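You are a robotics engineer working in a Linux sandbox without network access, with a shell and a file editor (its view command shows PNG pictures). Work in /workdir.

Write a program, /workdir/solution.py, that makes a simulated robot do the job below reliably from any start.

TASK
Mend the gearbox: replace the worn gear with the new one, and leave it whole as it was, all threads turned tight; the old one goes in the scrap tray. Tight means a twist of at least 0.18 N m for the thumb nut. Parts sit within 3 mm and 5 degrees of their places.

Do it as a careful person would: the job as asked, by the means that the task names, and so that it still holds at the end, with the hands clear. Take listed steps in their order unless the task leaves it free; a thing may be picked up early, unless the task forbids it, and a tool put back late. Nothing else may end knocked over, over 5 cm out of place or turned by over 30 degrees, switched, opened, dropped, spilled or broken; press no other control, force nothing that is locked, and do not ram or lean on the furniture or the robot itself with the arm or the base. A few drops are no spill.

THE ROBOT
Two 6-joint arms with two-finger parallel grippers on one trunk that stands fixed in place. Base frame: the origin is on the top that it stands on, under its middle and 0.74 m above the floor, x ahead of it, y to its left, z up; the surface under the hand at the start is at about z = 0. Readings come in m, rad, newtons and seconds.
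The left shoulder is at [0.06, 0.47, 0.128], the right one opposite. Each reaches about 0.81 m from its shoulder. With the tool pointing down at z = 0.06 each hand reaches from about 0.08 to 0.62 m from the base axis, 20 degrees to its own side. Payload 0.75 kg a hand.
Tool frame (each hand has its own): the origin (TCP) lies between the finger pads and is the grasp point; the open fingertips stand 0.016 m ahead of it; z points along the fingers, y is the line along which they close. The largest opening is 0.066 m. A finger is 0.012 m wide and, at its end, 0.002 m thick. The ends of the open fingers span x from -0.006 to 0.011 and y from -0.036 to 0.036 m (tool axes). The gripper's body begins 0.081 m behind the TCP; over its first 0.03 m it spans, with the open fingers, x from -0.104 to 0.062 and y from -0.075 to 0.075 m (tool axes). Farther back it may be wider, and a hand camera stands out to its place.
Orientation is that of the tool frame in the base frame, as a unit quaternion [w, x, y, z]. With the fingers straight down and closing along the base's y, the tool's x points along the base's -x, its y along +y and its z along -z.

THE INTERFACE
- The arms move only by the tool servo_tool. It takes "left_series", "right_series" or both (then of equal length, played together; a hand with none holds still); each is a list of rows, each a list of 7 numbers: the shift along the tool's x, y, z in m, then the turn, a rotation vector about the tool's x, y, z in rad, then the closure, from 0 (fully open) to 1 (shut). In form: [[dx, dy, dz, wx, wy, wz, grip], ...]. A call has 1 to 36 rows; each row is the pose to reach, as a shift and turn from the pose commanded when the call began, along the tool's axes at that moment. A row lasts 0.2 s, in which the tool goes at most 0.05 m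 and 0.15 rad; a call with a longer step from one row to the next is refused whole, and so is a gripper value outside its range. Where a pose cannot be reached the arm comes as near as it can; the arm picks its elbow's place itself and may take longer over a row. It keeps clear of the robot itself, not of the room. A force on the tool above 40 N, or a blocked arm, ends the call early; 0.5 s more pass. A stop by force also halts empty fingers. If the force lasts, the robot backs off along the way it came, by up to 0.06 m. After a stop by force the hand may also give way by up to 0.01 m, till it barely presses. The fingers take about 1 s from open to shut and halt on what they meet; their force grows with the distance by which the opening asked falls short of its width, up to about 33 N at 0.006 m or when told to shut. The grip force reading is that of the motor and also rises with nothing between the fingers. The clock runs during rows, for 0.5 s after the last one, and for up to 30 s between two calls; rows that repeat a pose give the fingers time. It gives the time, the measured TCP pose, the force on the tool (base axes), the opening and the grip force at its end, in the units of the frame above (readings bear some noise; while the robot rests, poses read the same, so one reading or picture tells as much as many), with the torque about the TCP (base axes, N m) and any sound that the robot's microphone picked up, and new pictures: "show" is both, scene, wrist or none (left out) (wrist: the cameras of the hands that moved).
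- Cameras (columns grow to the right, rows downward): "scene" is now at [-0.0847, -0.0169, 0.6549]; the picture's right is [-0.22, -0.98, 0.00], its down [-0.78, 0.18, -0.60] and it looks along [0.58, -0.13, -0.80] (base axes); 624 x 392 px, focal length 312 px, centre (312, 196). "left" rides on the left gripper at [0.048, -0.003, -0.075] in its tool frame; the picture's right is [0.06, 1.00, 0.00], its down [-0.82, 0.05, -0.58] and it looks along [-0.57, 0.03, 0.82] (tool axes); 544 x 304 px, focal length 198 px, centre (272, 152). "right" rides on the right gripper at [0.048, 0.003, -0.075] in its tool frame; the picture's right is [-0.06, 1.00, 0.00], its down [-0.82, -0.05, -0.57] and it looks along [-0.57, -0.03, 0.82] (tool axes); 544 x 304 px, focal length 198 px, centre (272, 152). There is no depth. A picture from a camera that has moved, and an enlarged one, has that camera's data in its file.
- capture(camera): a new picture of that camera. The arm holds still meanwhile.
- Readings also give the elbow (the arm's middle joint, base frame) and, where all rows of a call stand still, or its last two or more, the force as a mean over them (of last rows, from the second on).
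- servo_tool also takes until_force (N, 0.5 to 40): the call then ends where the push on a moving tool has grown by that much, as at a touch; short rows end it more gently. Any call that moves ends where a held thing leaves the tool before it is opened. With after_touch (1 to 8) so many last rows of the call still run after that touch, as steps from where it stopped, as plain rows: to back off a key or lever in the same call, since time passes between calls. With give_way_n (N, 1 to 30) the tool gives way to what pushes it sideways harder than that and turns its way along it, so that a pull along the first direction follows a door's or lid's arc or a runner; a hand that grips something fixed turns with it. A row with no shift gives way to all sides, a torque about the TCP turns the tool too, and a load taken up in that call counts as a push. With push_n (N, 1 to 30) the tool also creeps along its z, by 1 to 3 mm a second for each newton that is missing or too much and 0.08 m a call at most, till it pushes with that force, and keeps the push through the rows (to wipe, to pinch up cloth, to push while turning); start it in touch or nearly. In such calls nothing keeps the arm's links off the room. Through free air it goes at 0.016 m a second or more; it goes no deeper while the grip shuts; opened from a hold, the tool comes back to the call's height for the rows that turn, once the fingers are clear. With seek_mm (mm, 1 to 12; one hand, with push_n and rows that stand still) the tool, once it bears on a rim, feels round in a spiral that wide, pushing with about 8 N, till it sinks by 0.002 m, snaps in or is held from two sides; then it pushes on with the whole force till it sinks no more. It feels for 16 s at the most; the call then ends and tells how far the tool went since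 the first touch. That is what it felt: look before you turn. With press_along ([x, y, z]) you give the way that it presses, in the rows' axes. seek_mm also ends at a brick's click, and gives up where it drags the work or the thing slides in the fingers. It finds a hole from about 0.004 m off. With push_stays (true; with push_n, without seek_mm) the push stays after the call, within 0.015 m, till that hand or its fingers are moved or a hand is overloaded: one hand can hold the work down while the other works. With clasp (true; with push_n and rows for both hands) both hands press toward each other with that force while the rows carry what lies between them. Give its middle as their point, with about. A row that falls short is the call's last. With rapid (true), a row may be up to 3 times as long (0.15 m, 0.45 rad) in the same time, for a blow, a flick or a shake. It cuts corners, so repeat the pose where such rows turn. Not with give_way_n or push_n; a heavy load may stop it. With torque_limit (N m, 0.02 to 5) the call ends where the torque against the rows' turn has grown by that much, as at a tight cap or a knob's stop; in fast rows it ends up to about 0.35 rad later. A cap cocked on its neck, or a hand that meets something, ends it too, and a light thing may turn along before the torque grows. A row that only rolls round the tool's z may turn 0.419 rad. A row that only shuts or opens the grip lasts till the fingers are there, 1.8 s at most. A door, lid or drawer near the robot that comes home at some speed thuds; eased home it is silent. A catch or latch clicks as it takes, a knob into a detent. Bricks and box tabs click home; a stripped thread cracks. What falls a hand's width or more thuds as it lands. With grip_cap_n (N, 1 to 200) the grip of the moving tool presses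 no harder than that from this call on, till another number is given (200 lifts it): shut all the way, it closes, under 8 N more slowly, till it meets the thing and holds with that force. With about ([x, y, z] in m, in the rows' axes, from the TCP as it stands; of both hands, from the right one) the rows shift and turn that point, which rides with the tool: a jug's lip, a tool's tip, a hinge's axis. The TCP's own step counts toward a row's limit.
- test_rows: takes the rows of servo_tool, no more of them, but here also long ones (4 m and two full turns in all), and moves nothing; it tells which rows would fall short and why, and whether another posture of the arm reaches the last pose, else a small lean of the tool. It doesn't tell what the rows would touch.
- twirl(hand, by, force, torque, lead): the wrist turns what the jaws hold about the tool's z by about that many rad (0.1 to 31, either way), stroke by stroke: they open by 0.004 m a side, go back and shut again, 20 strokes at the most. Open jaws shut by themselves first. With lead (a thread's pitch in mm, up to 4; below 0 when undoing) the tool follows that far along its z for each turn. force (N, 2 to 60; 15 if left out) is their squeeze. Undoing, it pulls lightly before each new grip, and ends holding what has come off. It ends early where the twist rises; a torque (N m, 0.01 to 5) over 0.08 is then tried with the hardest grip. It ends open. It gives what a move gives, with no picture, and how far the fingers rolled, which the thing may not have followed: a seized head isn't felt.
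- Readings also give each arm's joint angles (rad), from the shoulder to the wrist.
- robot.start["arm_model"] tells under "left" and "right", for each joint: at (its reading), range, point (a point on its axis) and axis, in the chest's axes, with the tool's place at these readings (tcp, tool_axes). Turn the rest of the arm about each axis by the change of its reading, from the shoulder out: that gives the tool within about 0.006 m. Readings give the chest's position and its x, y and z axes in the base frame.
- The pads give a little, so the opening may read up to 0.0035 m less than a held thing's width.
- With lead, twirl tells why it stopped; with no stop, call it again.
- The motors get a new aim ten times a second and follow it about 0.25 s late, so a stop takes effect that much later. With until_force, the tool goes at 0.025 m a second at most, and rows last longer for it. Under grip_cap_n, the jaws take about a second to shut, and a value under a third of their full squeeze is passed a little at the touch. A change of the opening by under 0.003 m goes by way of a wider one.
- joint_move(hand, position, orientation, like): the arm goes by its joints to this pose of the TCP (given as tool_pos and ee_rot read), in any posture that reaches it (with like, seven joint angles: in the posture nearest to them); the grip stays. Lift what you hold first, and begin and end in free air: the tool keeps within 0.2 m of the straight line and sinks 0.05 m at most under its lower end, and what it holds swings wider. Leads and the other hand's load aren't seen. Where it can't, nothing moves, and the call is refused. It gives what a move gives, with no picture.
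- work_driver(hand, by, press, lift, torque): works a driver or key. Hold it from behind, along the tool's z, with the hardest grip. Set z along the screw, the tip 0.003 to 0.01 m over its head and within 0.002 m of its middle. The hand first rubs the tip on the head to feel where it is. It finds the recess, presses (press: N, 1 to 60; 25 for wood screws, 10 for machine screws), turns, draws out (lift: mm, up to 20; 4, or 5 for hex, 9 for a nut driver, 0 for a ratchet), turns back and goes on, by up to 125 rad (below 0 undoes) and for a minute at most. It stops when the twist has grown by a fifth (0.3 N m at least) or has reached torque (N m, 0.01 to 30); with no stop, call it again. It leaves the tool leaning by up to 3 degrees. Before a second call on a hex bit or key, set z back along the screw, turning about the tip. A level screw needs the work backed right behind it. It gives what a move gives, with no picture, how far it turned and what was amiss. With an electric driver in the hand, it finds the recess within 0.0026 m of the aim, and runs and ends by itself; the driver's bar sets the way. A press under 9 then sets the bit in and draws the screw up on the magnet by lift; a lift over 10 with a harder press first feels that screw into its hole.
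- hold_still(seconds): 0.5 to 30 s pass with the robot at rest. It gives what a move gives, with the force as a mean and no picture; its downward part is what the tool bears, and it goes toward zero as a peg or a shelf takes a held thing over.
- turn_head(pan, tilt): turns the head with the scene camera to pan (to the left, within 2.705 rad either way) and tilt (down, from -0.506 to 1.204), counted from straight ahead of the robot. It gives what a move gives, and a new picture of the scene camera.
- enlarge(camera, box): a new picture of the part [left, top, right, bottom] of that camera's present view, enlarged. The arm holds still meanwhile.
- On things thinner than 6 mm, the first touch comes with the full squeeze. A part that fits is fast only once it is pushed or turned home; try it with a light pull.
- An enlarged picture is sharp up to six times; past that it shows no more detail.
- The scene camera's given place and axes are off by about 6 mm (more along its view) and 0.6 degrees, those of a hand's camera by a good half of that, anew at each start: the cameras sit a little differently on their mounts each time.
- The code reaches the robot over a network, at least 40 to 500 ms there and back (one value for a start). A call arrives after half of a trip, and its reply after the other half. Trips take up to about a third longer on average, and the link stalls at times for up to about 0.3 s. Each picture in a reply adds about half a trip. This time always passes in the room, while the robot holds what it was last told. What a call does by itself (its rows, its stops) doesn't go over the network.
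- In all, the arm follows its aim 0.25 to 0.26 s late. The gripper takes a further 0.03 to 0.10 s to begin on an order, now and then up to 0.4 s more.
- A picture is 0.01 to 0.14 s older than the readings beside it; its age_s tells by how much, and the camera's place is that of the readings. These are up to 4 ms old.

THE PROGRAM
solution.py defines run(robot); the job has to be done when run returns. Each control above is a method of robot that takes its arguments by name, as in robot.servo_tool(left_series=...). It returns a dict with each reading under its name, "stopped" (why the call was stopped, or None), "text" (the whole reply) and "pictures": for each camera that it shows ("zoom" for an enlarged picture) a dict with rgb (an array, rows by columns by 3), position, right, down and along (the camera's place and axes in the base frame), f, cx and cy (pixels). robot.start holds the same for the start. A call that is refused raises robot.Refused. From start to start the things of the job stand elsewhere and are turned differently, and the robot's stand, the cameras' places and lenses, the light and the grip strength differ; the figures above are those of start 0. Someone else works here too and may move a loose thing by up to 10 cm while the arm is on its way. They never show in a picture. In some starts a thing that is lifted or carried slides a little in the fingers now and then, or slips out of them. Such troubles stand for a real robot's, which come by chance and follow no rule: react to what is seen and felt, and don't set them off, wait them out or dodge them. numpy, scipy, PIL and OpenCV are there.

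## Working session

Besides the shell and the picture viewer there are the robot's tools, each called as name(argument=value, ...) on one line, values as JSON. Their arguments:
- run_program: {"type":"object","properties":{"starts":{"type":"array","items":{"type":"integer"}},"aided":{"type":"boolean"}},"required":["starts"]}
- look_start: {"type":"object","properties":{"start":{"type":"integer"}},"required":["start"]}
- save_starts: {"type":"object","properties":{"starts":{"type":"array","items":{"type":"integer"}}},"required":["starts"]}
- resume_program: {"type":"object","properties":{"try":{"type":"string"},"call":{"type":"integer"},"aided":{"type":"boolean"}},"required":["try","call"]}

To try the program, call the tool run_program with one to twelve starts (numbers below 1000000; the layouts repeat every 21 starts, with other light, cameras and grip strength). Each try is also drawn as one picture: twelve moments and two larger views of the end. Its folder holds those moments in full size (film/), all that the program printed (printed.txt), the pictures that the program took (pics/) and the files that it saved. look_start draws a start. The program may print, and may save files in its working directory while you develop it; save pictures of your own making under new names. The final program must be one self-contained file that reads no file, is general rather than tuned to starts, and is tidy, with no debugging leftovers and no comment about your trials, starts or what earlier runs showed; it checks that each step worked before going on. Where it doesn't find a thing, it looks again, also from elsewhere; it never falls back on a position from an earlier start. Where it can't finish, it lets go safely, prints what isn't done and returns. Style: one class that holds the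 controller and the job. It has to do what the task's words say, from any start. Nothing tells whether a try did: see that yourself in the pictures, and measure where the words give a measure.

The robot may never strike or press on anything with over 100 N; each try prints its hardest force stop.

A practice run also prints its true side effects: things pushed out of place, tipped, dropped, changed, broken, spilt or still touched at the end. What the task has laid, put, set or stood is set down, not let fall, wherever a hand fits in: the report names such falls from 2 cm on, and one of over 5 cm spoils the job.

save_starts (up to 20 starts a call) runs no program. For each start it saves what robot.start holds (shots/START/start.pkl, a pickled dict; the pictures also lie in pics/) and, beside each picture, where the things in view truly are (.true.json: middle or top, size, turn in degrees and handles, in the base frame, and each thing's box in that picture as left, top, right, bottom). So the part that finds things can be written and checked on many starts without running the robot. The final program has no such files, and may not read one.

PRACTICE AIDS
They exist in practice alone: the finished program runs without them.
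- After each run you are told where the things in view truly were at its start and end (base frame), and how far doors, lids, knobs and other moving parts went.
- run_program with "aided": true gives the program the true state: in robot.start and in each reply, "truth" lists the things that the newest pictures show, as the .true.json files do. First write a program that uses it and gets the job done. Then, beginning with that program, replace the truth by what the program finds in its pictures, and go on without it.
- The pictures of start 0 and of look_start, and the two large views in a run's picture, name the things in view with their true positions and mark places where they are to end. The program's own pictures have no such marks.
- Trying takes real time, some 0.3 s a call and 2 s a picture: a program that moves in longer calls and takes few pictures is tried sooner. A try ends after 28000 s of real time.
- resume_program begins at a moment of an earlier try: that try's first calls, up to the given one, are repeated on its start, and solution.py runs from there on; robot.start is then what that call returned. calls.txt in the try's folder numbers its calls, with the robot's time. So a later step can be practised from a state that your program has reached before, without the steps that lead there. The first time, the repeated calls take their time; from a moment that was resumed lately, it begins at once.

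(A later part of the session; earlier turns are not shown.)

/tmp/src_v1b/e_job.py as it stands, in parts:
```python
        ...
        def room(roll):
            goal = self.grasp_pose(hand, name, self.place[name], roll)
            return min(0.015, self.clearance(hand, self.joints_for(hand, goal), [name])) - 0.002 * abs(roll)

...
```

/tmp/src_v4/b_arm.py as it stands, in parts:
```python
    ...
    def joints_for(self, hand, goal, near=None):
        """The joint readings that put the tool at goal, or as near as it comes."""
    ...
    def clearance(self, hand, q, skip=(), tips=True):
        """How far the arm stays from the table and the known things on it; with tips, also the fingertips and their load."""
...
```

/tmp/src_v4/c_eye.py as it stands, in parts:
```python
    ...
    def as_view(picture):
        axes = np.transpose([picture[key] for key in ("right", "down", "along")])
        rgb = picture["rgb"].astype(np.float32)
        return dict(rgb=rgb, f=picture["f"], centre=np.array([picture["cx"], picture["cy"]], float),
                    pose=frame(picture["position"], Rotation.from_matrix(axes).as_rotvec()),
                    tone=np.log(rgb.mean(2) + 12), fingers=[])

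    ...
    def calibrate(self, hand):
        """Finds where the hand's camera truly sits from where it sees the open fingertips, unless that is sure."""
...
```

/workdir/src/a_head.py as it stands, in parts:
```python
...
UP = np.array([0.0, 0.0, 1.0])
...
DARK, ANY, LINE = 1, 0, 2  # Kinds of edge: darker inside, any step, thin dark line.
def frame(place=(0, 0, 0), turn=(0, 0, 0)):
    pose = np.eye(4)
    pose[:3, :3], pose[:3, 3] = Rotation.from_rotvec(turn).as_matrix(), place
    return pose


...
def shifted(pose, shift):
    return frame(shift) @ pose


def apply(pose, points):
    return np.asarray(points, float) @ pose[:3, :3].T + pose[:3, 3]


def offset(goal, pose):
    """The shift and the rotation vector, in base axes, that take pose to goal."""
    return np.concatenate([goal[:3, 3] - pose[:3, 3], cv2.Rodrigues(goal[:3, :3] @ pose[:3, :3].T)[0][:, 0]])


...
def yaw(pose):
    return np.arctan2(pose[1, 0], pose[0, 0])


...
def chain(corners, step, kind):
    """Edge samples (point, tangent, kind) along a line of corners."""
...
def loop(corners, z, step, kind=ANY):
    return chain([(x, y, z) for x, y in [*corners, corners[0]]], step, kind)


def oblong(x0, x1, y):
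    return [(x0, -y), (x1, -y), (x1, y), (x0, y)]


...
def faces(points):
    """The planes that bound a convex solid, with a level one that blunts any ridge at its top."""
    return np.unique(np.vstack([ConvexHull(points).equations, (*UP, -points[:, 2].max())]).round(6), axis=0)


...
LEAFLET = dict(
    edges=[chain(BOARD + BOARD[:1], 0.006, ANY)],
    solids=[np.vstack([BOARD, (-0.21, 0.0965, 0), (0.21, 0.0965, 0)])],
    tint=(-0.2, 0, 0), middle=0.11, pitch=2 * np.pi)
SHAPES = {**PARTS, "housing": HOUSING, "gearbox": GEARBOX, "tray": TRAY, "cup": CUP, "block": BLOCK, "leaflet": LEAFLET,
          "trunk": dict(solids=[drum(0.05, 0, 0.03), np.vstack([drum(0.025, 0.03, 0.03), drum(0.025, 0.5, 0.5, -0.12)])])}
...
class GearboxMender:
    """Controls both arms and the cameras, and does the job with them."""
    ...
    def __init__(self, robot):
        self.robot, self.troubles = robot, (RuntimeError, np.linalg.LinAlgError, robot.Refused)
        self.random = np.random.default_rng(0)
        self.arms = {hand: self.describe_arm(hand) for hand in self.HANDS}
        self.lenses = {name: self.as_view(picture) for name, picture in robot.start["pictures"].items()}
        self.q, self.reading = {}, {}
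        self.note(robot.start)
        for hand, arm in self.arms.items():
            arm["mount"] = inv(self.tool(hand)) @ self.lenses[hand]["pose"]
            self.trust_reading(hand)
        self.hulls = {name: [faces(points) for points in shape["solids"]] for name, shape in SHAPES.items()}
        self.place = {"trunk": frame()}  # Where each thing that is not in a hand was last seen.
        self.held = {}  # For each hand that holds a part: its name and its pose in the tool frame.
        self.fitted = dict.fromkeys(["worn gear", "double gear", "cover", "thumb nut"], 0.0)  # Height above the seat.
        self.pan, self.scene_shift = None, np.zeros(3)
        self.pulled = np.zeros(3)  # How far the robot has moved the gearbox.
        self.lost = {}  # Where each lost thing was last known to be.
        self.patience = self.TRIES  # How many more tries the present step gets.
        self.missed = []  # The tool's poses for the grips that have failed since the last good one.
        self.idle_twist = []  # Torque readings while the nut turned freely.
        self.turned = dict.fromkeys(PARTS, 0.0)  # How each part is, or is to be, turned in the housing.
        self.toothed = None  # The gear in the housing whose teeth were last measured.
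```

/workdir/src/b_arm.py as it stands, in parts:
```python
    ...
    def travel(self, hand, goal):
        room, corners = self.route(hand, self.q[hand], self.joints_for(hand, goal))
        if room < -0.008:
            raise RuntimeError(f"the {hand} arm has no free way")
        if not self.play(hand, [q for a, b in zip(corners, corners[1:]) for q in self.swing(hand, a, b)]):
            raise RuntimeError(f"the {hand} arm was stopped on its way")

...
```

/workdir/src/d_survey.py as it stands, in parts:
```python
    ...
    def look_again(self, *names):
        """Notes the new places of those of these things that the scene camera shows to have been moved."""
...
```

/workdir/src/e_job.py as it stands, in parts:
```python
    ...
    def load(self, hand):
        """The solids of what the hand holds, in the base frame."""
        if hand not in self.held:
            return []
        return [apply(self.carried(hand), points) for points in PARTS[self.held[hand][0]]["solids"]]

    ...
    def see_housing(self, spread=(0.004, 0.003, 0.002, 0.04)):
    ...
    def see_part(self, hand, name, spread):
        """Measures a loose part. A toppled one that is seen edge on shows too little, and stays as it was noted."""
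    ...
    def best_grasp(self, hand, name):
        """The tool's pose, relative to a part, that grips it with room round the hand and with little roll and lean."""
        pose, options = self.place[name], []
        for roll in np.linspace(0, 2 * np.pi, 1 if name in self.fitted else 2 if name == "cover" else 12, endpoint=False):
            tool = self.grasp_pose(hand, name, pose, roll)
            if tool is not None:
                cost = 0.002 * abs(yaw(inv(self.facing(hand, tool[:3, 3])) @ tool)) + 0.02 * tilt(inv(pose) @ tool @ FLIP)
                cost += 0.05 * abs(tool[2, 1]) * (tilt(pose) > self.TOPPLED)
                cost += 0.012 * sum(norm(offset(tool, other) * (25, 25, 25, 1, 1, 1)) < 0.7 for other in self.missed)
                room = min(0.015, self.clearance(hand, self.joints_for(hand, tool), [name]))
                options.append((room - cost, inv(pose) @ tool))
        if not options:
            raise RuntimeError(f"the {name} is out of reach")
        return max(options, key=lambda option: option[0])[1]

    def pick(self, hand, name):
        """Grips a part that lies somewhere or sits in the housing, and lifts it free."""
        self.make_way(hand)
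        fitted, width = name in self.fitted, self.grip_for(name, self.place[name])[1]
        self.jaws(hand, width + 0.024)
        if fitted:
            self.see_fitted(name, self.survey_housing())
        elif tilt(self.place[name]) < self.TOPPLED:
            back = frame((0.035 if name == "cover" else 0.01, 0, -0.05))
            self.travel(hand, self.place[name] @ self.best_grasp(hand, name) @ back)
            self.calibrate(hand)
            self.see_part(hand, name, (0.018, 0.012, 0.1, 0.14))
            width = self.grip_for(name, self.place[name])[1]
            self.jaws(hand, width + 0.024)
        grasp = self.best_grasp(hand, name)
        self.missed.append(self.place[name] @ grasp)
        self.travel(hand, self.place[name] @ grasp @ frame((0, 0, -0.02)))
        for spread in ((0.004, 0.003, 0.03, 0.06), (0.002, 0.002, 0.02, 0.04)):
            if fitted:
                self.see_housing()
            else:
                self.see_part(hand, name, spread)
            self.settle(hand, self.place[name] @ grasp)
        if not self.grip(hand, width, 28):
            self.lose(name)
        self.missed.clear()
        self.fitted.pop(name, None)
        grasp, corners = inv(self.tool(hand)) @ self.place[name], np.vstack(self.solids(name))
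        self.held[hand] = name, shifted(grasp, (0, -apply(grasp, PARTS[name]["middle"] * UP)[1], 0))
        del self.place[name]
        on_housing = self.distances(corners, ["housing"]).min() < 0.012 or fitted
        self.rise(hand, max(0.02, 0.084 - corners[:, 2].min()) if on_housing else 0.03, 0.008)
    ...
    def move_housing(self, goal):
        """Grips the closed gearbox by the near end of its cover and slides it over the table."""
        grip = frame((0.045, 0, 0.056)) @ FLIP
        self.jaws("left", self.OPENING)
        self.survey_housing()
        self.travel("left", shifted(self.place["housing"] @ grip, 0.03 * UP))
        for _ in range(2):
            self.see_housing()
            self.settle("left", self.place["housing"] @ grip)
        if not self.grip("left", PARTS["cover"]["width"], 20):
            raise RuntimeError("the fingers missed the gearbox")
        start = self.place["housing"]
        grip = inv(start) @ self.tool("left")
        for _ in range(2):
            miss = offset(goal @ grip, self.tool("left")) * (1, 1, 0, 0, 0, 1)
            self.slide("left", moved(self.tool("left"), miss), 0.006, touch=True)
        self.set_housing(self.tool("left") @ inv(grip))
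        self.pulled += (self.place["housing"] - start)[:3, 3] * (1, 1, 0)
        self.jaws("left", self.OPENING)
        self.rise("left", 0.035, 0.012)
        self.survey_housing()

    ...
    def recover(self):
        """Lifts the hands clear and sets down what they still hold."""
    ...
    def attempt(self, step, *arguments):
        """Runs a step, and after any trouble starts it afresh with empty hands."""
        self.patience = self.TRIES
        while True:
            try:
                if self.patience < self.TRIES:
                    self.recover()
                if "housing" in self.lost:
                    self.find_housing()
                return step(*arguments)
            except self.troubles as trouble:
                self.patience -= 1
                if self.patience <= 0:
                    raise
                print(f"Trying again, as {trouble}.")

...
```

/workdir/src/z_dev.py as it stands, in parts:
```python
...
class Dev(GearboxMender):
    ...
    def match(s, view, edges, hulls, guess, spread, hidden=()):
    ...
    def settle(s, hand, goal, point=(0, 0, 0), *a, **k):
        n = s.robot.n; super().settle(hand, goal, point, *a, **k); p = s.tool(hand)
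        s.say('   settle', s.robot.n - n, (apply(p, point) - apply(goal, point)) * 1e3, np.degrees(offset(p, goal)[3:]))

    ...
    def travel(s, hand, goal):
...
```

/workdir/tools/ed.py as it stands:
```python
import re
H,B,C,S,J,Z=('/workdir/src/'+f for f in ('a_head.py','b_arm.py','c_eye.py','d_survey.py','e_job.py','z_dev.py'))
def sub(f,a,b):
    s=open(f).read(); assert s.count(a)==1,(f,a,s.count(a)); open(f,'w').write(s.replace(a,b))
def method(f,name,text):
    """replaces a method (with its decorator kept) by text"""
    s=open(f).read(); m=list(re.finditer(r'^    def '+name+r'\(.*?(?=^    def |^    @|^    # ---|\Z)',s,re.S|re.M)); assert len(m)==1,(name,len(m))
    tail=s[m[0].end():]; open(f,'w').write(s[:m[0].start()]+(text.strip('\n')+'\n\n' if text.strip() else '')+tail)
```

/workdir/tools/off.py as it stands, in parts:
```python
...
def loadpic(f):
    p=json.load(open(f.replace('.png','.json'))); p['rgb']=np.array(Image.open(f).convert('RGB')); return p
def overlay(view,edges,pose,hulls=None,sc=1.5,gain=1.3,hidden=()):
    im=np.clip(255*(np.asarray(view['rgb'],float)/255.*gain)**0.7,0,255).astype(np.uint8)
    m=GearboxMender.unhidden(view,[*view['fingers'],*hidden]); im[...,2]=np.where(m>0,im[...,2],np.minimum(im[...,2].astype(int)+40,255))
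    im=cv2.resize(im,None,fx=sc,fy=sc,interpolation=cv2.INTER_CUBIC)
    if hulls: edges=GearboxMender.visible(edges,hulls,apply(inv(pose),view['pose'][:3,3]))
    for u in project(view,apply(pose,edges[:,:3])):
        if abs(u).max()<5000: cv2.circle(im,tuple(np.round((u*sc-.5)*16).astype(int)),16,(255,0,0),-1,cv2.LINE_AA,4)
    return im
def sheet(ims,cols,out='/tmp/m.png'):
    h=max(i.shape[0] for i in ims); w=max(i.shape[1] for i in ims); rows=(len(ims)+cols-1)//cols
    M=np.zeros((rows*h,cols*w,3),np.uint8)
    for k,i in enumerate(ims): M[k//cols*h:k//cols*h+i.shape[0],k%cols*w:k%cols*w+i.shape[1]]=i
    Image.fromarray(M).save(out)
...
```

```bash
cd /workdir; grep -vE "truth|  roll |fit |grasp " runs/033_start2/log.txt | cut -c1-160 | head -120
```

```text
#0 t0 STEP survey
#1 t1    route left 126 top 240 to [390.1  408.99 240.  ]
#3 t6    route right 126 top 340 to [ 390.1  -408.81  340.  ]
#8 t11    identify scene leaflet [177.18 -45.94  -0.  ] [ 256.78 -136.77   -0.31] 99 tilt 1 -0.03
#9 t11    identify scene leaflet [ 388.44 -152.4    -0.  ] [ 281.49 -150.3    -8.26] 88 tilt 6 0.72
#10 t11    identify scene gearbox [445.49 -86.14  -0.  ] [ 408.36 -116.51    0.53] -97 tilt 3 0.35
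#11 t11    identify scene tray [ 512.94 -266.09   -0.  ] [ 505.92 -263.65   -0.61] 106 tilt 1 0.81
#12 t11    identify scene block [288.22 100.5   -0.  ] [284.87  98.58   2.4 ] 45 tilt 0 0.75
#13 t11    identify scene cup [ 441.49 -205.41   -0.  ] [ 422.19 -230.55    1.03] 0 tilt 1 0.26
#14 t11    identify scene new gear [219.29  92.62  -0.  ] [231.77  90.05   7.39] 4 tilt 16 0.24
#15 t11    identify scene new gear [ 465.47 -159.46   -0.  ] [ 455.24 -142.42    5.01] 0 tilt 17 0.2
#16 t11    identify scene new gear [ -3.25 -70.84  -0.  ] [  5.02 -46.55   5.57] 17 tilt 11 0.23
#17 t11    identify scene new gear [491.07 -66.9   -0.  ] [463.15 -78.65  -2.47] 5 tilt 0 0.15
#19 t11    identify scene cup [ 455.26 -197.87   -0.  ] [ 421.2  -234.45   -2.17] 0 tilt 0 0.26
#21 t11    identify scene gearbox [445.49 -88.02  -0.  ] [420.33 -90.62   1.24] 82 tilt 2 0.33
#23 t11    identify scene gearbox [443.34 -86.1   -0.  ] [ 404.33 -115.44    1.  ] 83 tilt 2 0.45
#23 t11    route left -6 top 347 to [360.71  75.31  29.94]
#26 t114 TROUBLE RuntimeError('the housing is not where it was')
#26 t114 RECOVER
#27 t117    route left 18 top 240 to [390.1  408.99 240.  ]
#30 t123    identify scene gearbox [443.62 -84.27  -0.  ] [391.84 -27.84  -6.77] 135 tilt 1 0.77
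#30 t123    route left 23 top 242 to [363.54   0.43 105.  ]
#32 t140 STEP survey
#32 t140    route left 19 top 240 to [390.1  408.99 240.  ]
#35 t147    identify scene leaflet [ 313.58 -117.48   -0.  ] [ 224.65 -185.44    1.12] 97 tilt 1 0.42
#36 t147    identify scene leaflet [170.53  70.49  -0.  ] [243.42 169.24   0.36] 136 tilt 0 -0.12
#37 t147    identify scene leaflet [ 273.66 -350.37   -0.  ] [ 252.75 -358.     -0.06] 46 tilt 0 0.36
#38 t147    identify scene leaflet [  79.04 -147.42   -0.  ] [  87.97 -256.21    1.25] 85 tilt 4 -0.19
#39 t147    identify scene gearbox [394.8 -39.2  -0. ] [391.28 -28.22  -6.17] 135 tilt 1 0.76
#40 t147    identify scene tray [ 512.94 -266.1    -0.  ] [ 505.75 -263.68   -0.56] 106 tilt 1 0.8
#41 t147    identify scene block [290.19  98.53  -0.  ] [284.76  98.62   2.3 ] 45 tilt 1 0.76
#42 t147    identify scene cup [ 400.   -215.29   -0.  ] [ 403.46 -229.14   -0.22] 0 tilt 1 0.21
#43 t147    identify scene new gear [219.29  94.59  -0.  ] [226.85  89.36   8.47] -2 tilt 27 0.21
#44 t147    identify scene new gear [ 408.35 -153.56   -0.  ] [ 377.89 -163.53    0.88] 7 tilt 1 0.15
#45 t147    identify scene new gear [ 363.06 -149.62   -0.  ] [ 373.35 -159.2     8.77] 20 tilt 32 0.17
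#46 t147    identify scene new gear [ -5.22 -70.84  -0.  ] [  4.77 -52.17  -0.14] 0 tilt 0 0.25
#48 t147    identify scene cup [ 403.9  -207.75   -0.  ] [ 387.08 -226.19   -0.63] 0 tilt 1 0.12
#48 t147    route left 25 top 238 to [362.98   0.06 105.  ]
#50 t229    route left 29 top 240 to [390.1  408.99 240.  ]
#53 t235    identify scene new gear [217.29  98.64  -0.  ] [239.01 104.54  12.7 ] 3 tilt 23 0.58
#53 t235 STEP unscrew
#54 t245    route left 26 top 244 to [360.41   6.85 104.91]
#56 t250    route left 1000 top 91 to [356.96  10.11  86.14]
#59 t254    settle 1 [-0.    0.62  1.14] [ 0.22  0.2  -0.07]
#61 t256    settle 1 [ 0.   -0.06 -1.99] [-0.34 -0.22  0.29]
#67 t264    route left 1000 top 106 to [349.11  32.75 105.71]
#70 t267    route left 1000 top 106 to [349.74  32.68 105.25]
#72 t268    seen thumb nut [0.35 0.45 0.34] [ -0.12   0.18 -14.57]
#72 t268    route left 27 top 115 to [377.25   3.59  99.91]
#76 t273    settle 2 [-0.27 -0.48 -1.12] [-0.27  0.5   0.1 ]
#81 t277    settle 2 [-0.41  0.39 -1.21] [-0.07  0.51  0.  ]
#86 t286    seen thumb nut [0.05 0.36 1.02] [ -0.06   0.1  -14.16]
#88 t290    settle 0 [-0.45  0.38 -0.12] [-0.09  0.53  0.  ]
#96 t303    settle 4 [-0.13  0.57  0.07] [0.07 0.33 0.13]
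#104 t317    settle 4 [-0.04  0.27  3.27] [-0.29  0.35 -0.16]
#109 t326    seen thumb nut [-0.07  0.14  3.63] [-0.06  0.03  3.66]
#112 t331    settle 1 [0.66 0.41 1.32] [-0.31 -0.01 -0.25]
#124 t349    settle 8 [ 0.27 -0.1   1.43] [-0.04 -0.26  0.18]
#129 t360    settle 1 [-0.42  0.2   1.78] [-0.03 -0.25 -0.37]
#137 t374    settle 4 [-0.31  0.4   1.42] [ 0.07 -0.3   0.13]
#142 t382    seen thumb nut [-0.05  0.22  6.29] [0.01 0.11 3.25]
#143 t384 STEP take_out thumb nut
#144 t385    route left 19 top 114 to [348.67  32.47 105.03]
#146 t387    seen thumb nut [-0.18 -0.13  6.39] [-0.19  0.05 -0.05]
#146 t387    route left 20 top 114 to [376.66   3.78 103.52]
#154 t396    settle 6 [-0.44 -0.47  3.58] [0.44 0.11 0.01]
#156 t397    settle 1 [-0.21 -0.18 -1.6 ] [0.47 0.21 0.13]
#159 t400    route left 17 top 104 to [213.82 174.41  31.47]
#165 t412 STEP take_out cover
#166 t413    route left 18 top 105 to [348.41  33.08 105.36]
#168 t417    seen cover [1.67 0.25 0.68] [ 0.11  0.88 -0.23]
#168 t417    route left 19 top 107 to [376.92   3.69  76.81]
#175 t425    settle 5 [ 0.26 -0.67 -1.57] [ 0.04  0.35 -0.32]
#176 t425    settle 0 [ 0.5  -0.27 -1.38] [ 0.03  0.35 -0.29]
#179 t430    route left 19 top 125 to [354.57 159.4   58.62]
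#185 t440 STEP take_out double gear
#186 t442    route left 21 top 105 to [348.34  32.5  105.19]
#188 t445    seen double gear [ 0.53  0.31 -1.09] [ 0.03 -0.39  0.61]
#188 t445    route left 22 top 110 to [377.95   2.27  80.24]
#193 t452    settle 3 [0.11 0.5  0.85] [ 0.02  0.22 -0.04]
#194 t452    settle 0 [0.34 0.5  0.56] [-0.01  0.24  0.19]
#197 t458    route left 22 top 132 to [130.44 158.03  57.2 ]
#203 t471 STEP take_out worn gear
#204 t472    route left 25 top 107 to [347.46  33.42 106.83]
#206 t477    seen worn gear [0.28 0.13 0.54] [ 0.03 -0.15  8.48]
#206 t477    route left 1000 top 99 to [354.57  27.35  67.8 ]
#211 t482    settle 3 [ 0.47 -0.05  0.22] [-0.12  0.16 -0.47]
#212 t482    settle 0 [0.37 0.28 0.28] [-0.13  0.17 -0.45]
#215 t488    route left 29 top 209 to [ 45.94 102.16  44.31]
#222 t507 STEP put_in new gear
#223 t508    route left 3 top 188 to [203.74  93.92  83.04]
   #225 STOP stopped in row 13 (left hand): the force on the tool passed its limit at 50 N (the readings are from after the stop); the commanded pose is now the
#225 t520 TROUBLE RuntimeError('the left arm was stopped on its way')
#225 t520 RECOVER
#225 t520 STEP put_in new gear
#226 t521    route left 4 top 197 to [203.74  93.92  83.04]
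   #227 STOP stopped in row 7 (left hand): the force on the tool passed its limit at 56 N (the readings are from after the stop); the commanded pose is now the 
#227 t524 TROUBLE RuntimeError('the left arm was stopped on its way')
#227 t524 RECOVER
#227 t524 STEP put_in new gear
#228 t525    route left 6 top 181 to [203.74  93.92  83.04]
   #229 STOP stopped in row 9 (left hand): the force on the tool passed its limit at 55 N (the readings are from after the stop); the commanded pose is now the 
#229 t528 TROUBLE RuntimeError('the left arm was stopped on its way')
#229 t528 RECOVER
#229 t528 STEP put_in new gear
#230 t529    route left 6 top 179 to [203.74  93.92  83.04]
   #231 STOP stopped in row 9 (left hand): the force on the tool passed its limit at 60 N (the readings are from after the stop); the commanded pose is now the 
#231 t532 TROUBLE RuntimeError('the left arm was stopped on its way')
#231 t532 RECOVER
#231 t532 STEP put_in new gear
#232 t533    route left 6 top 178 to [203.74  93.92  83.04]
   #233 STOP stopped in row 9 (left hand): the force on the tool passed its limit at 54 N (the readings are from after the stop); the commanded pose is now the 
#233 t537 TROUBLE RuntimeError('the left arm was stopped on its way')
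#233 t537 RECOVER
#233 t537 STEP put_in new gear
#234 t537    route left 6 top 177 to [203.74  93.92  83.04]
   #235 STOP stopped in row 9 (left hand): the force on the tool passed its limit at 61 N (the readings are from after the stop); the commanded pose is now the 
#235 t541 TROUBLE RuntimeError('the left arm was stopped on its way')
#235 t541 RECOVER
#235 t541 STEP put_in new gear
```

View /workdir/runs/033_start2/film.png

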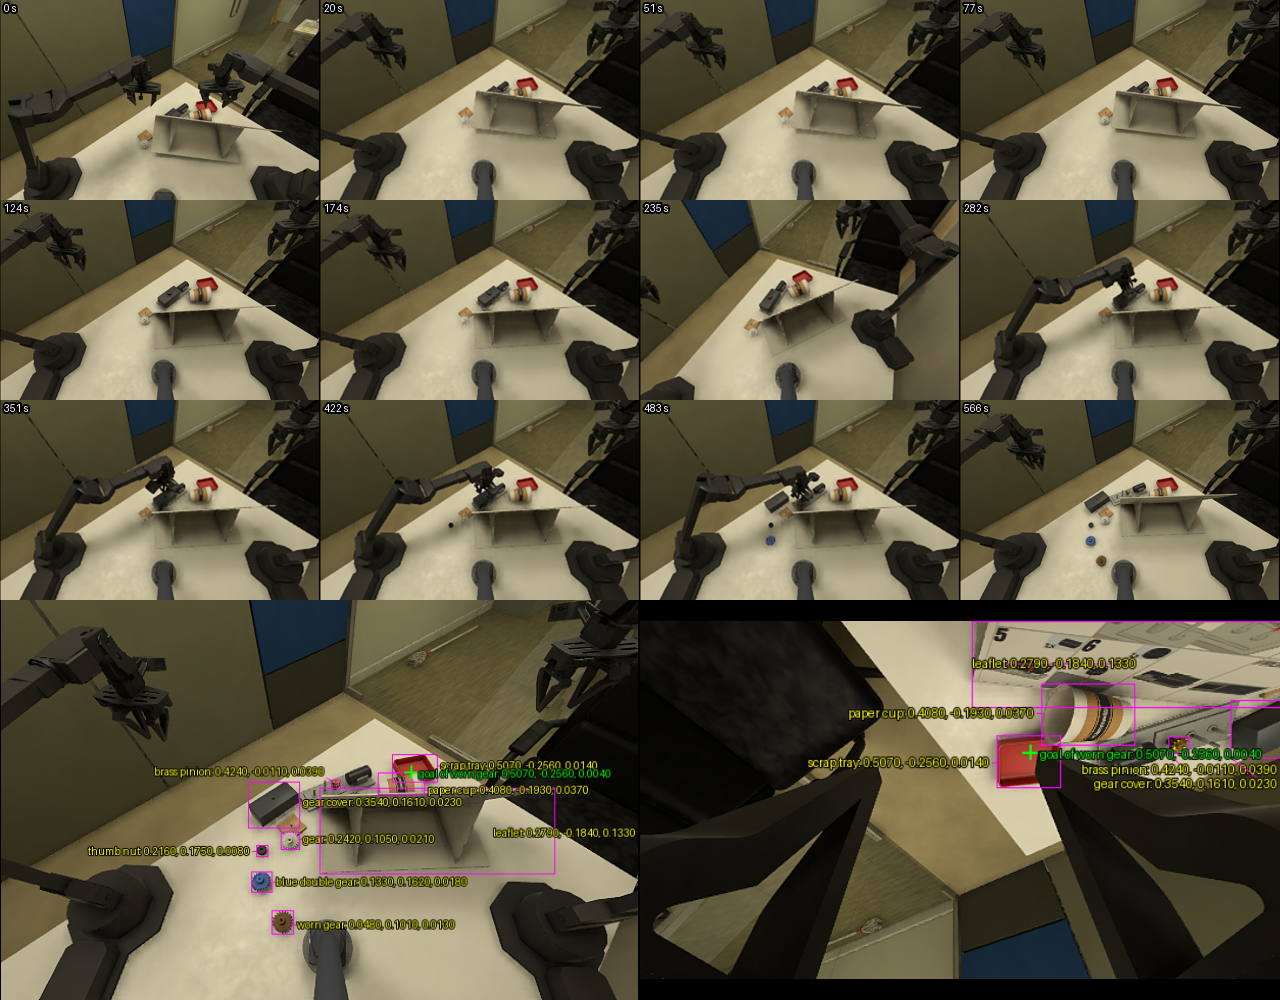

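```bash
cd /workdir; ls runs/033_start2/pics | grep png | head -40 | tr '\n' ' '; python3 -c "
import json,glob
for f in glob.glob('shots/2/pics/*scene.true.json'):
    for t in json.load(open(f))['things']: print(t)
"; grep "truth" runs/033_start2/log.txt | head -12; cat > /tmp/p8.py <<'E'
exec(open('/workdir/tools/off.py').read())
g=lambda f: np.clip(255*(np.array(Image.open(f).convert('RGB'))/255*1.3)**.7,0,255).astype(np.uint8)
d='/workdir/runs/033_start2/pics/'
fs=sorted(glob.glob(d+'*.png'))
sel=[f for f in fs if '000_' in f]+[f for f in fs if '000_' not in f][:6]
sheet([g(f) for f in sel],3); print([f[-13:] for f in sel])
E
python3 /tmp/p8.py
```

```text
000_left.png 000_right.png 000_scene.png 008_zoom.png 009_scene.png 010_zoom.png 011_zoom.png 013_zoom.png 015_zoom.png 017_zoom.png 018_zoom.png 020_zoom.png 021_zoom.png 023_zoom.png 025_zoom.png 027_scene.png 028_zoom.png 029_scene.png 030_zoom.png 031_scene.png 032_zoom.png 036_zoom.png 040_scene.png 041_zoom.png 044_zoom.png 046_scene.png 047_zoom.png 048_zoom.png 049_zoom.png 051_zoom.png 052_zoom.png 054_zoom.png 056_zoom.png 057_zoom.png 058_zoom.png 059_zoom.png 061_zoom.png 062_zoom.png 064_scene.png 065_zoom.png {'name': 'gear', 'centre': [0.242, 0.105, 0.021], 'size': [0.047, 0.047, 0.026], 'yaw': -134.0, 'tilt': 23, 'foot_top_z': [-0.004, 0.046], 'box': [273, 272, 291, 291]}
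{'name': 'gear cover', 'centre': [0.389, -0.021, 0.035], 'size': [0.128, 0.058, 0.046], 'yaw': 135.0, 'tilt': 0, 'foot_top_z': [0.012, 0.058], 'box': [316, 211, 353, 233]}
{'name': 'thumb nut', 'centre': [0.389, -0.021, 0.066], 'size': [0.026, 0.026, 0.016], 'yaw': 135.0, 'tilt': 0, 'foot_top_z': [0.058, 0.074], 'box': [326, 221, 336, 228]}
{'name': 'scrap tray', 'top': [0.507, -0.256, 0.004], 'size': [0.104, 0.084], 'yaw': 106.0}
{'name': 'leaflet', 'centre': [0.261, -0.163, 0.166], 'size': [0.42, 0.193, 0.265], 'yaw': 88.0, 'tilt': 9, 'foot_top_z': [0.0, 0.332], 'box': [294, 224, 552, 320]}
{'name': 'paper cup', 'centre': [0.408, -0.193, 0.037], 'size': [0.09, 0.088, 0.112], 'yaw': -176.0, 'tilt': 83, 'foot_top_z': [-0.014, 0.087], 'box': [368, 212, 414, 242]}
{'name': 'drive housing', 'centre': [0.419, -0.05, 0.036], 'size': [0.227, 0.072, 0.071], 'yaw': 135.0, 'tilt': 0, 'foot_top_z': [0.0, 0.071], 'box': [330, 202, 373, 235]}
{'name': 'scrap tray', 'centre': [0.507, -0.256, 0.014], 'size': [0.11, 0.09, 0.028], 'yaw': 106.0, 'tilt': 0, 'foot_top_z': [0.0, 0.028], 'box': [382, 195, 426, 221]}
      truth drive housing [0.419, -0.05, 0.036] 135.0 0
      truth thumb nut [0.389, -0.021, 0.066] 135.0 0
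      truth gear cover [0.389, -0.021, 0.035] 135.0 0
      truth gear [0.242, 0.105, 0.021] -134.0 23
      truth paper cup [0.408, -0.193, 0.037] -176.0 83
      truth drive housing [0.419, -0.05, 0.036] 135.0 0
      truth thumb nut [0.389, -0.021, 0.066] 135.0 0
      truth gear cover [0.389, -0.021, 0.035] 135.0 0
      truth gear [0.242, 0.105, 0.021] -134.0 23
      truth paper cup [0.408, -0.193, 0.037] -176.0 83
      truth drive housing [0.406, -0.026, 0.036] 133.0 0
      truth thumb nut [0.378, 0.004, 0.072] 96.0 0
['/000_left.png', '000_right.png', '000_scene.png', '/008_zoom.png', '009_scene.png', '/010_zoom.png', '/011_zoom.png', '/013_zoom.png', '/015_zoom.png']
```

View /tmp/m.png

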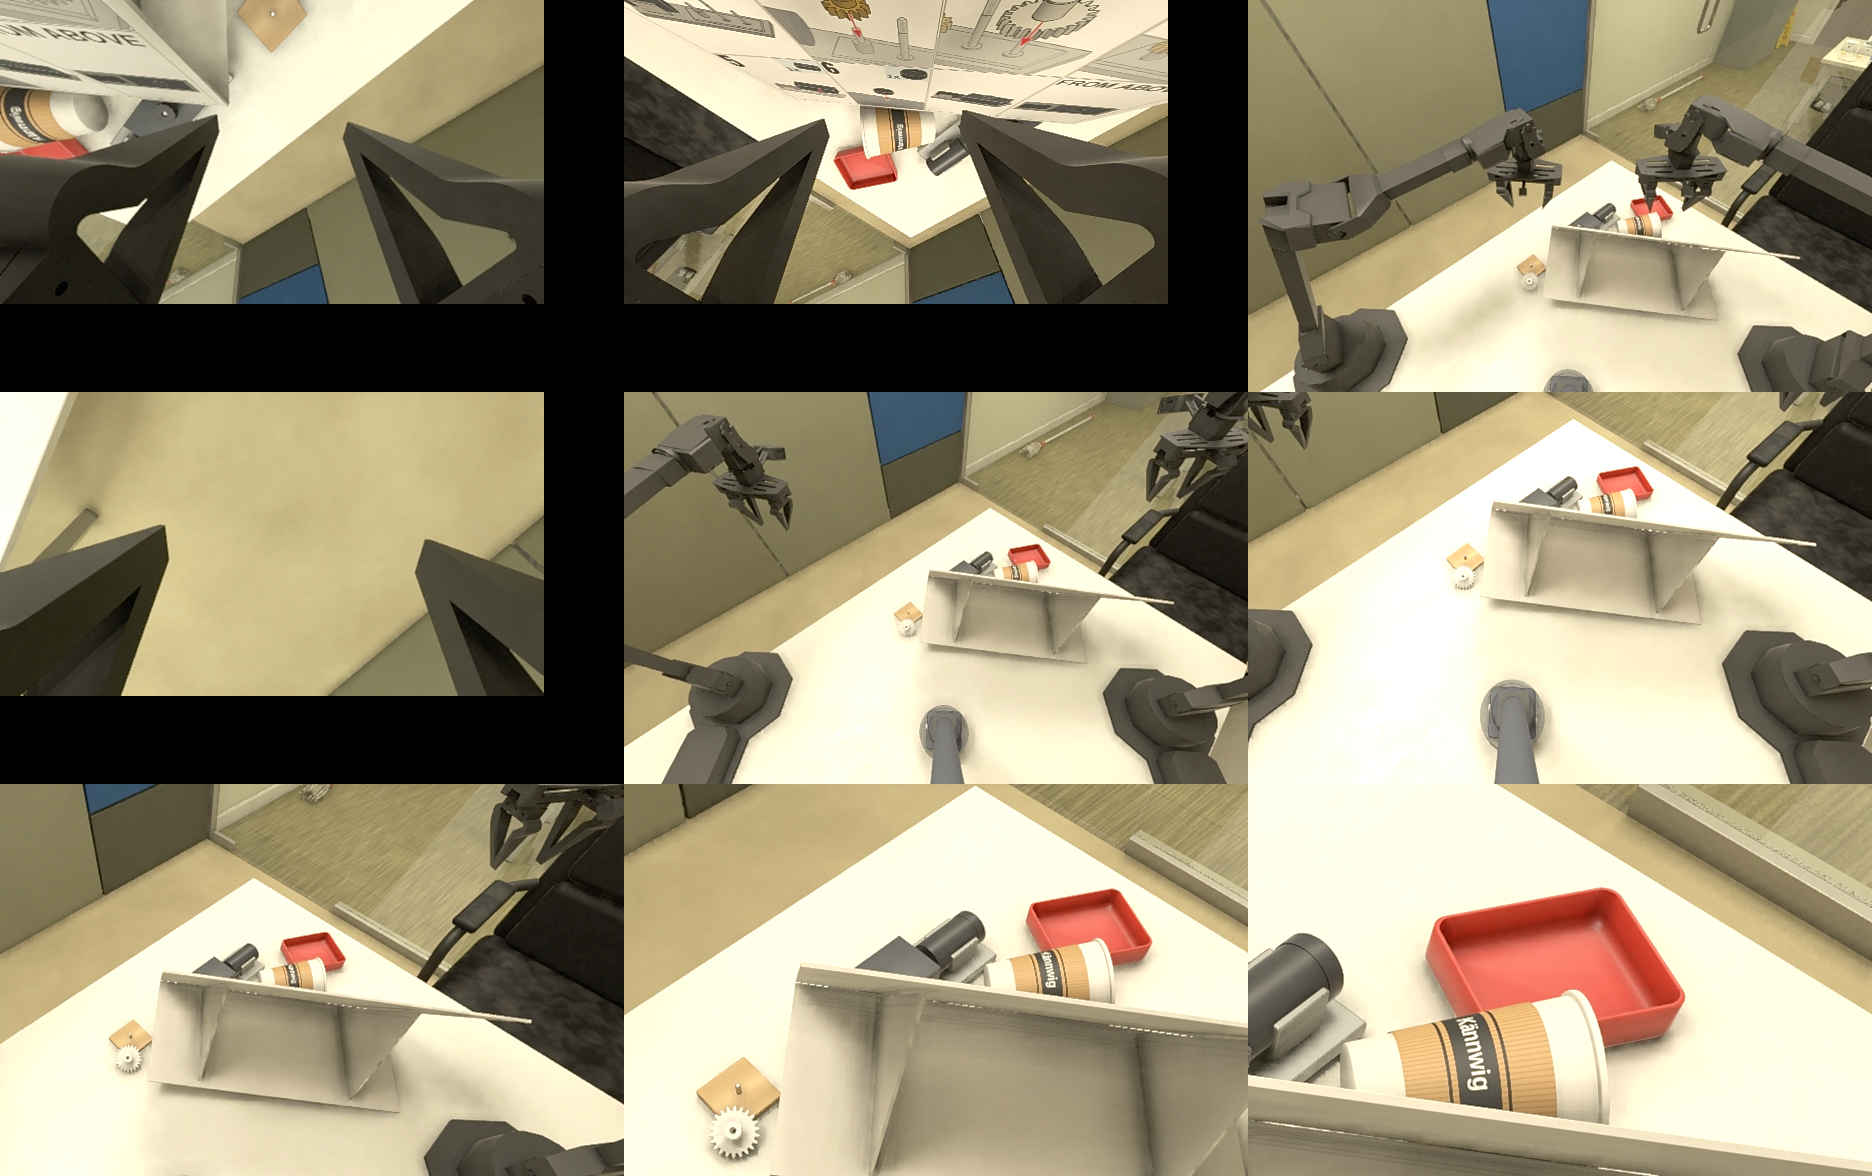

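```bash
cd /workdir; rm -rf /tmp/src_v5; cp -r src /tmp/src_v5; cat > /tmp/e5.py <<'E'
exec(open('/workdir/tools/ed.py').read())
sub(J,'''            back = frame((0.035 if name == "cover" else 0.01, 0, -0.05))
            self.travel(hand, self.place[name] @ self.best_grasp(hand, name) @ back)
            self.calibrate(hand)
''','''            self.approach(hand, name, (0.035 if name == "cover" else 0.01, 0, -0.05))
            self.missed.pop()
            self.calibrate(hand)
''')
sub(J,'''        grasp = self.best_grasp(hand, name)
        self.missed.append(self.place[name] @ grasp)
        self.travel(hand, self.place[name] @ grasp @ frame((0, 0, -0.02)))
        for spread in ((0.004, 0.003, 0.03, 0.06), (0.002, 0.002, 0.02, 0.04)):
            if fitted:
                self.see_housing()
            else:
                self.see_part(hand, name, spread)
            self.settle(hand, self.place[name] @ grasp)
''','''        grasp = self.approach(hand, name, (0, 0, -0.02))
        wide, narrow = (0.004, 0.003, 0.03, 0.06), (0.002, 0.002, 0.02, 0.04)
        over = [(0.02, wide)] * 2 if name == "cover" else []  # The cover leaves the fingers little room.
        for back, spread in over + [(0, wide), (0, narrow)]:
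            if fitted:
                self.see_housing()
            else:
                self.see_part(hand, name, spread)
            self.settle(hand, self.place[name] @ grasp @ frame(-back * UP))
''')
sub(J,'''    def pick(self, hand, name):
''','''    def approach(self, hand, name, back):
        """Goes to a point behind the best grip for a part. Gives that grip, which counts as missed until it has worked."""
        grasp = self.best_grasp(hand, name)
        self.missed.append(self.place[name] @ grasp)
        self.travel(hand, self.place[name] @ grasp @ frame(back))
        return grasp

    def pick(self, hand, name):
''')
sub(J,'''                room = min(0.015, self.clearance(hand, self.joints_for(hand, tool), [name]))
''','''                room = min(0.015, *(self.clearance(hand, self.joints_for(hand, tool @ frame(back)), [name])
                                    for back in ((0, 0, 0), (0.01, 0, -0.05))))
''')
sub(J,'''        for _ in range(2):
            self.see_housing()
            self.settle("left", self.place["housing"] @ grip)
''','''        for height in (0.025, 0.025, 0, 0):
            self.see_housing()
            self.settle("left", shifted(self.place["housing"] @ grip, height * UP))
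''')
sub(J,'''self.travel("left", shifted(self.place["housing"] @ grip, 0.03 * UP))''','''self.travel("left", shifted(self.place["housing"] @ grip, 0.025 * UP))''')
sub(B,'''            raise RuntimeError(f"the {hand} arm was stopped on its way")''','''            self.patience, self.bumped = self.patience - 2, True
            raise RuntimeError(f"the {hand} arm was stopped on its way")''')
sub(H,'''        self.missed = []''','''        self.bumped = False  # Whether an arm has met something since the obstacles were last looked at.
        self.missed = []''')
sub(J,'''                    self.recover()
                if "housing" in self.lost:''','''                    self.recover()
                if self.bumped:
                    self.bumped = False
                    self.look_again("leaflet", "cup")
                if "housing" in self.lost:''')
E
python3 /tmp/e5.py; cat > /tmp/p9.py <<'E'
exec(open('/workdir/tools/off.py').read())
m=GearboxMender.__new__(GearboxMender); m.random=np.random.default_rng(0); m.hulls={name: [faces(points) for points in shape["solids"]] for name, shape in SHAPES.items()}
d='/workdir/runs/033_start2/pics/'
E=np.vstack([LEAFLET['edges'][0],loop(oblong(-.21,.21,.0965),0,.006)])
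ims=[]
v=m.as_view(loadpic(d+'011_zoom.png'))
P=frame(turn=np.radians(88)*UP)@frame(turn=(0,-np.radians(9),0)); P=shifted(P,np.array([.261,-.163,.166])-apply(P,(0,0,.1325)))
ims.append(overlay(v,E,P,None,1.5,1.))
fs=sorted(glob.glob(d+'*scene.png')); print([f[-13:] for f in fs])
v=m.as_view(loadpic(d+'047_zoom.png'));ims.append(overlay(v,E,frame((.22465,-.18544,0),np.radians(97)*UP),None,1.5,1.))
for k in ('032_start3','032_start10'):
    st=pickle.load(open(f'/workdir/runs/{k}/state_survey.pkl','rb')); v=m.as_view(loadpic(f'/workdir/runs/{k}/pics/010_zoom.png'))
    ims.append(overlay(v,E,shifted(st['place']['leaflet'],-st['scene_shift']),None,1.5,1.))
sheet(ims,2)
E
python3 /tmp/p9.py; grep -h leaflet runs/033_start2/pics/04[67]*true* | head -2; ls runs/033_start2/pics | grep -c true
```

```text
['000_scene.png', '009_scene.png', '027_scene.png', '029_scene.png', '031_scene.png', '040_scene.png', '046_scene.png', '064_scene.png', '070_scene.png', '186_scene.png', '207_scene.png', '226_scene.png', '245_scene.png']
0grep: runs/033_start2/pics/04[67]*true*: No such file or directory
```

View /tmp/m.png

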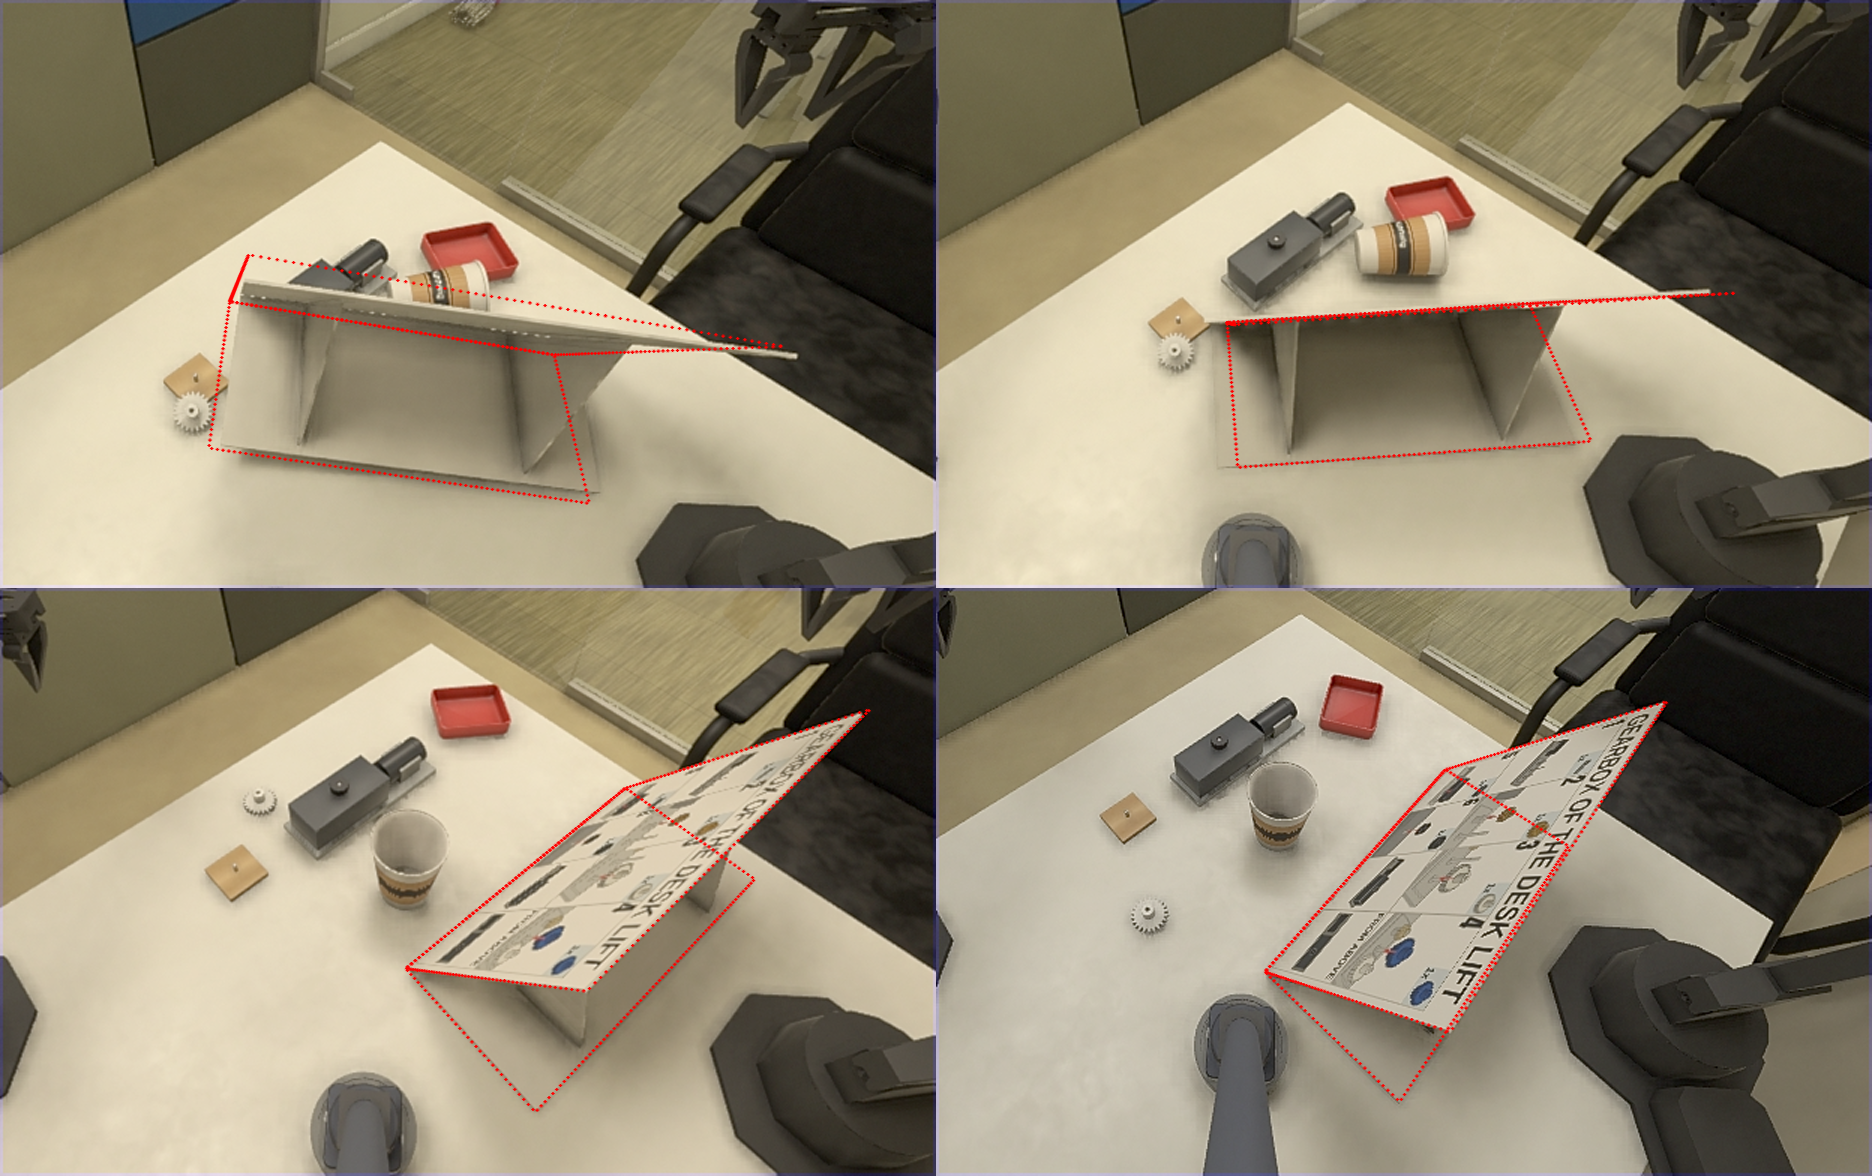

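```bash
cd /workdir; grep -h "identify scene leaflet" runs/0[23]*/log.txt | awk '$NF>0.5{print $(NF-1)}' | sort | uniq -c; cat > /tmp/p10.py <<'E'
exec(open('/workdir/tools/off.py').read())
m=GearboxMender.__new__(GearboxMender); m.random=np.random.default_rng(0); m.hulls={name: [faces(points) for points in shape["solids"]] for name, shape in SHAPES.items()}
d='/workdir/runs/033_start2/pics/'
base=loop(oblong(-.21,.21,.0965),0,.006)
ims=[]
def struts(x,y0,s): return np.vstack([chain([(a*x,y0,0.002),(a*x,-.0965+.1565*s,.265*s)],.006,ANY) for a in (-1,1)])
E=np.vstack([LEAFLET['edges'][0],base])
P=frame(turn=np.radians(88)*UP)@frame(turn=(-.1,-.12,0)); P=shifted(P,np.array([.261,-.163,.166])-apply(P,(0,0,.1325)))
for f,G in (('011_zoom',P),('047_zoom',frame((.225,-.165,0),np.radians(97)*UP))):
    v=m.as_view(loadpic(d+f+'.png'))
    pose,share=max((m.match(v,E,None,G,(.015,.008,.03,.04)) for _ in range(3)),key=lambda f:f[1]); print(share,apply(pose,(0,0,.1325)),np.degrees(offset(frame(turn=-yaw(pose)*UP)@pose,np.eye(4))[3:]),np.degrees(yaw(pose)))
    ims.append(overlay(v,np.vstack([E,struts(.126,.08,.7)]),pose,None,2.6,1.)[480:1020,350:1500][::1])
sheet(ims,1)
E
python3 /tmp/p10.py
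```

```text
      4 0
     26 1
      4 2
      1 3
      1 6
0.7645739910313901 [ 0.2648 -0.1697  0.1719] [-8.5395 -6.3558 -0.475 ] 88.10314992511002
0.6210762331838565 [ 0.2216 -0.1627  0.1359] [ 0.6613 -0.5004  0.0029] 97.51389758055993
```

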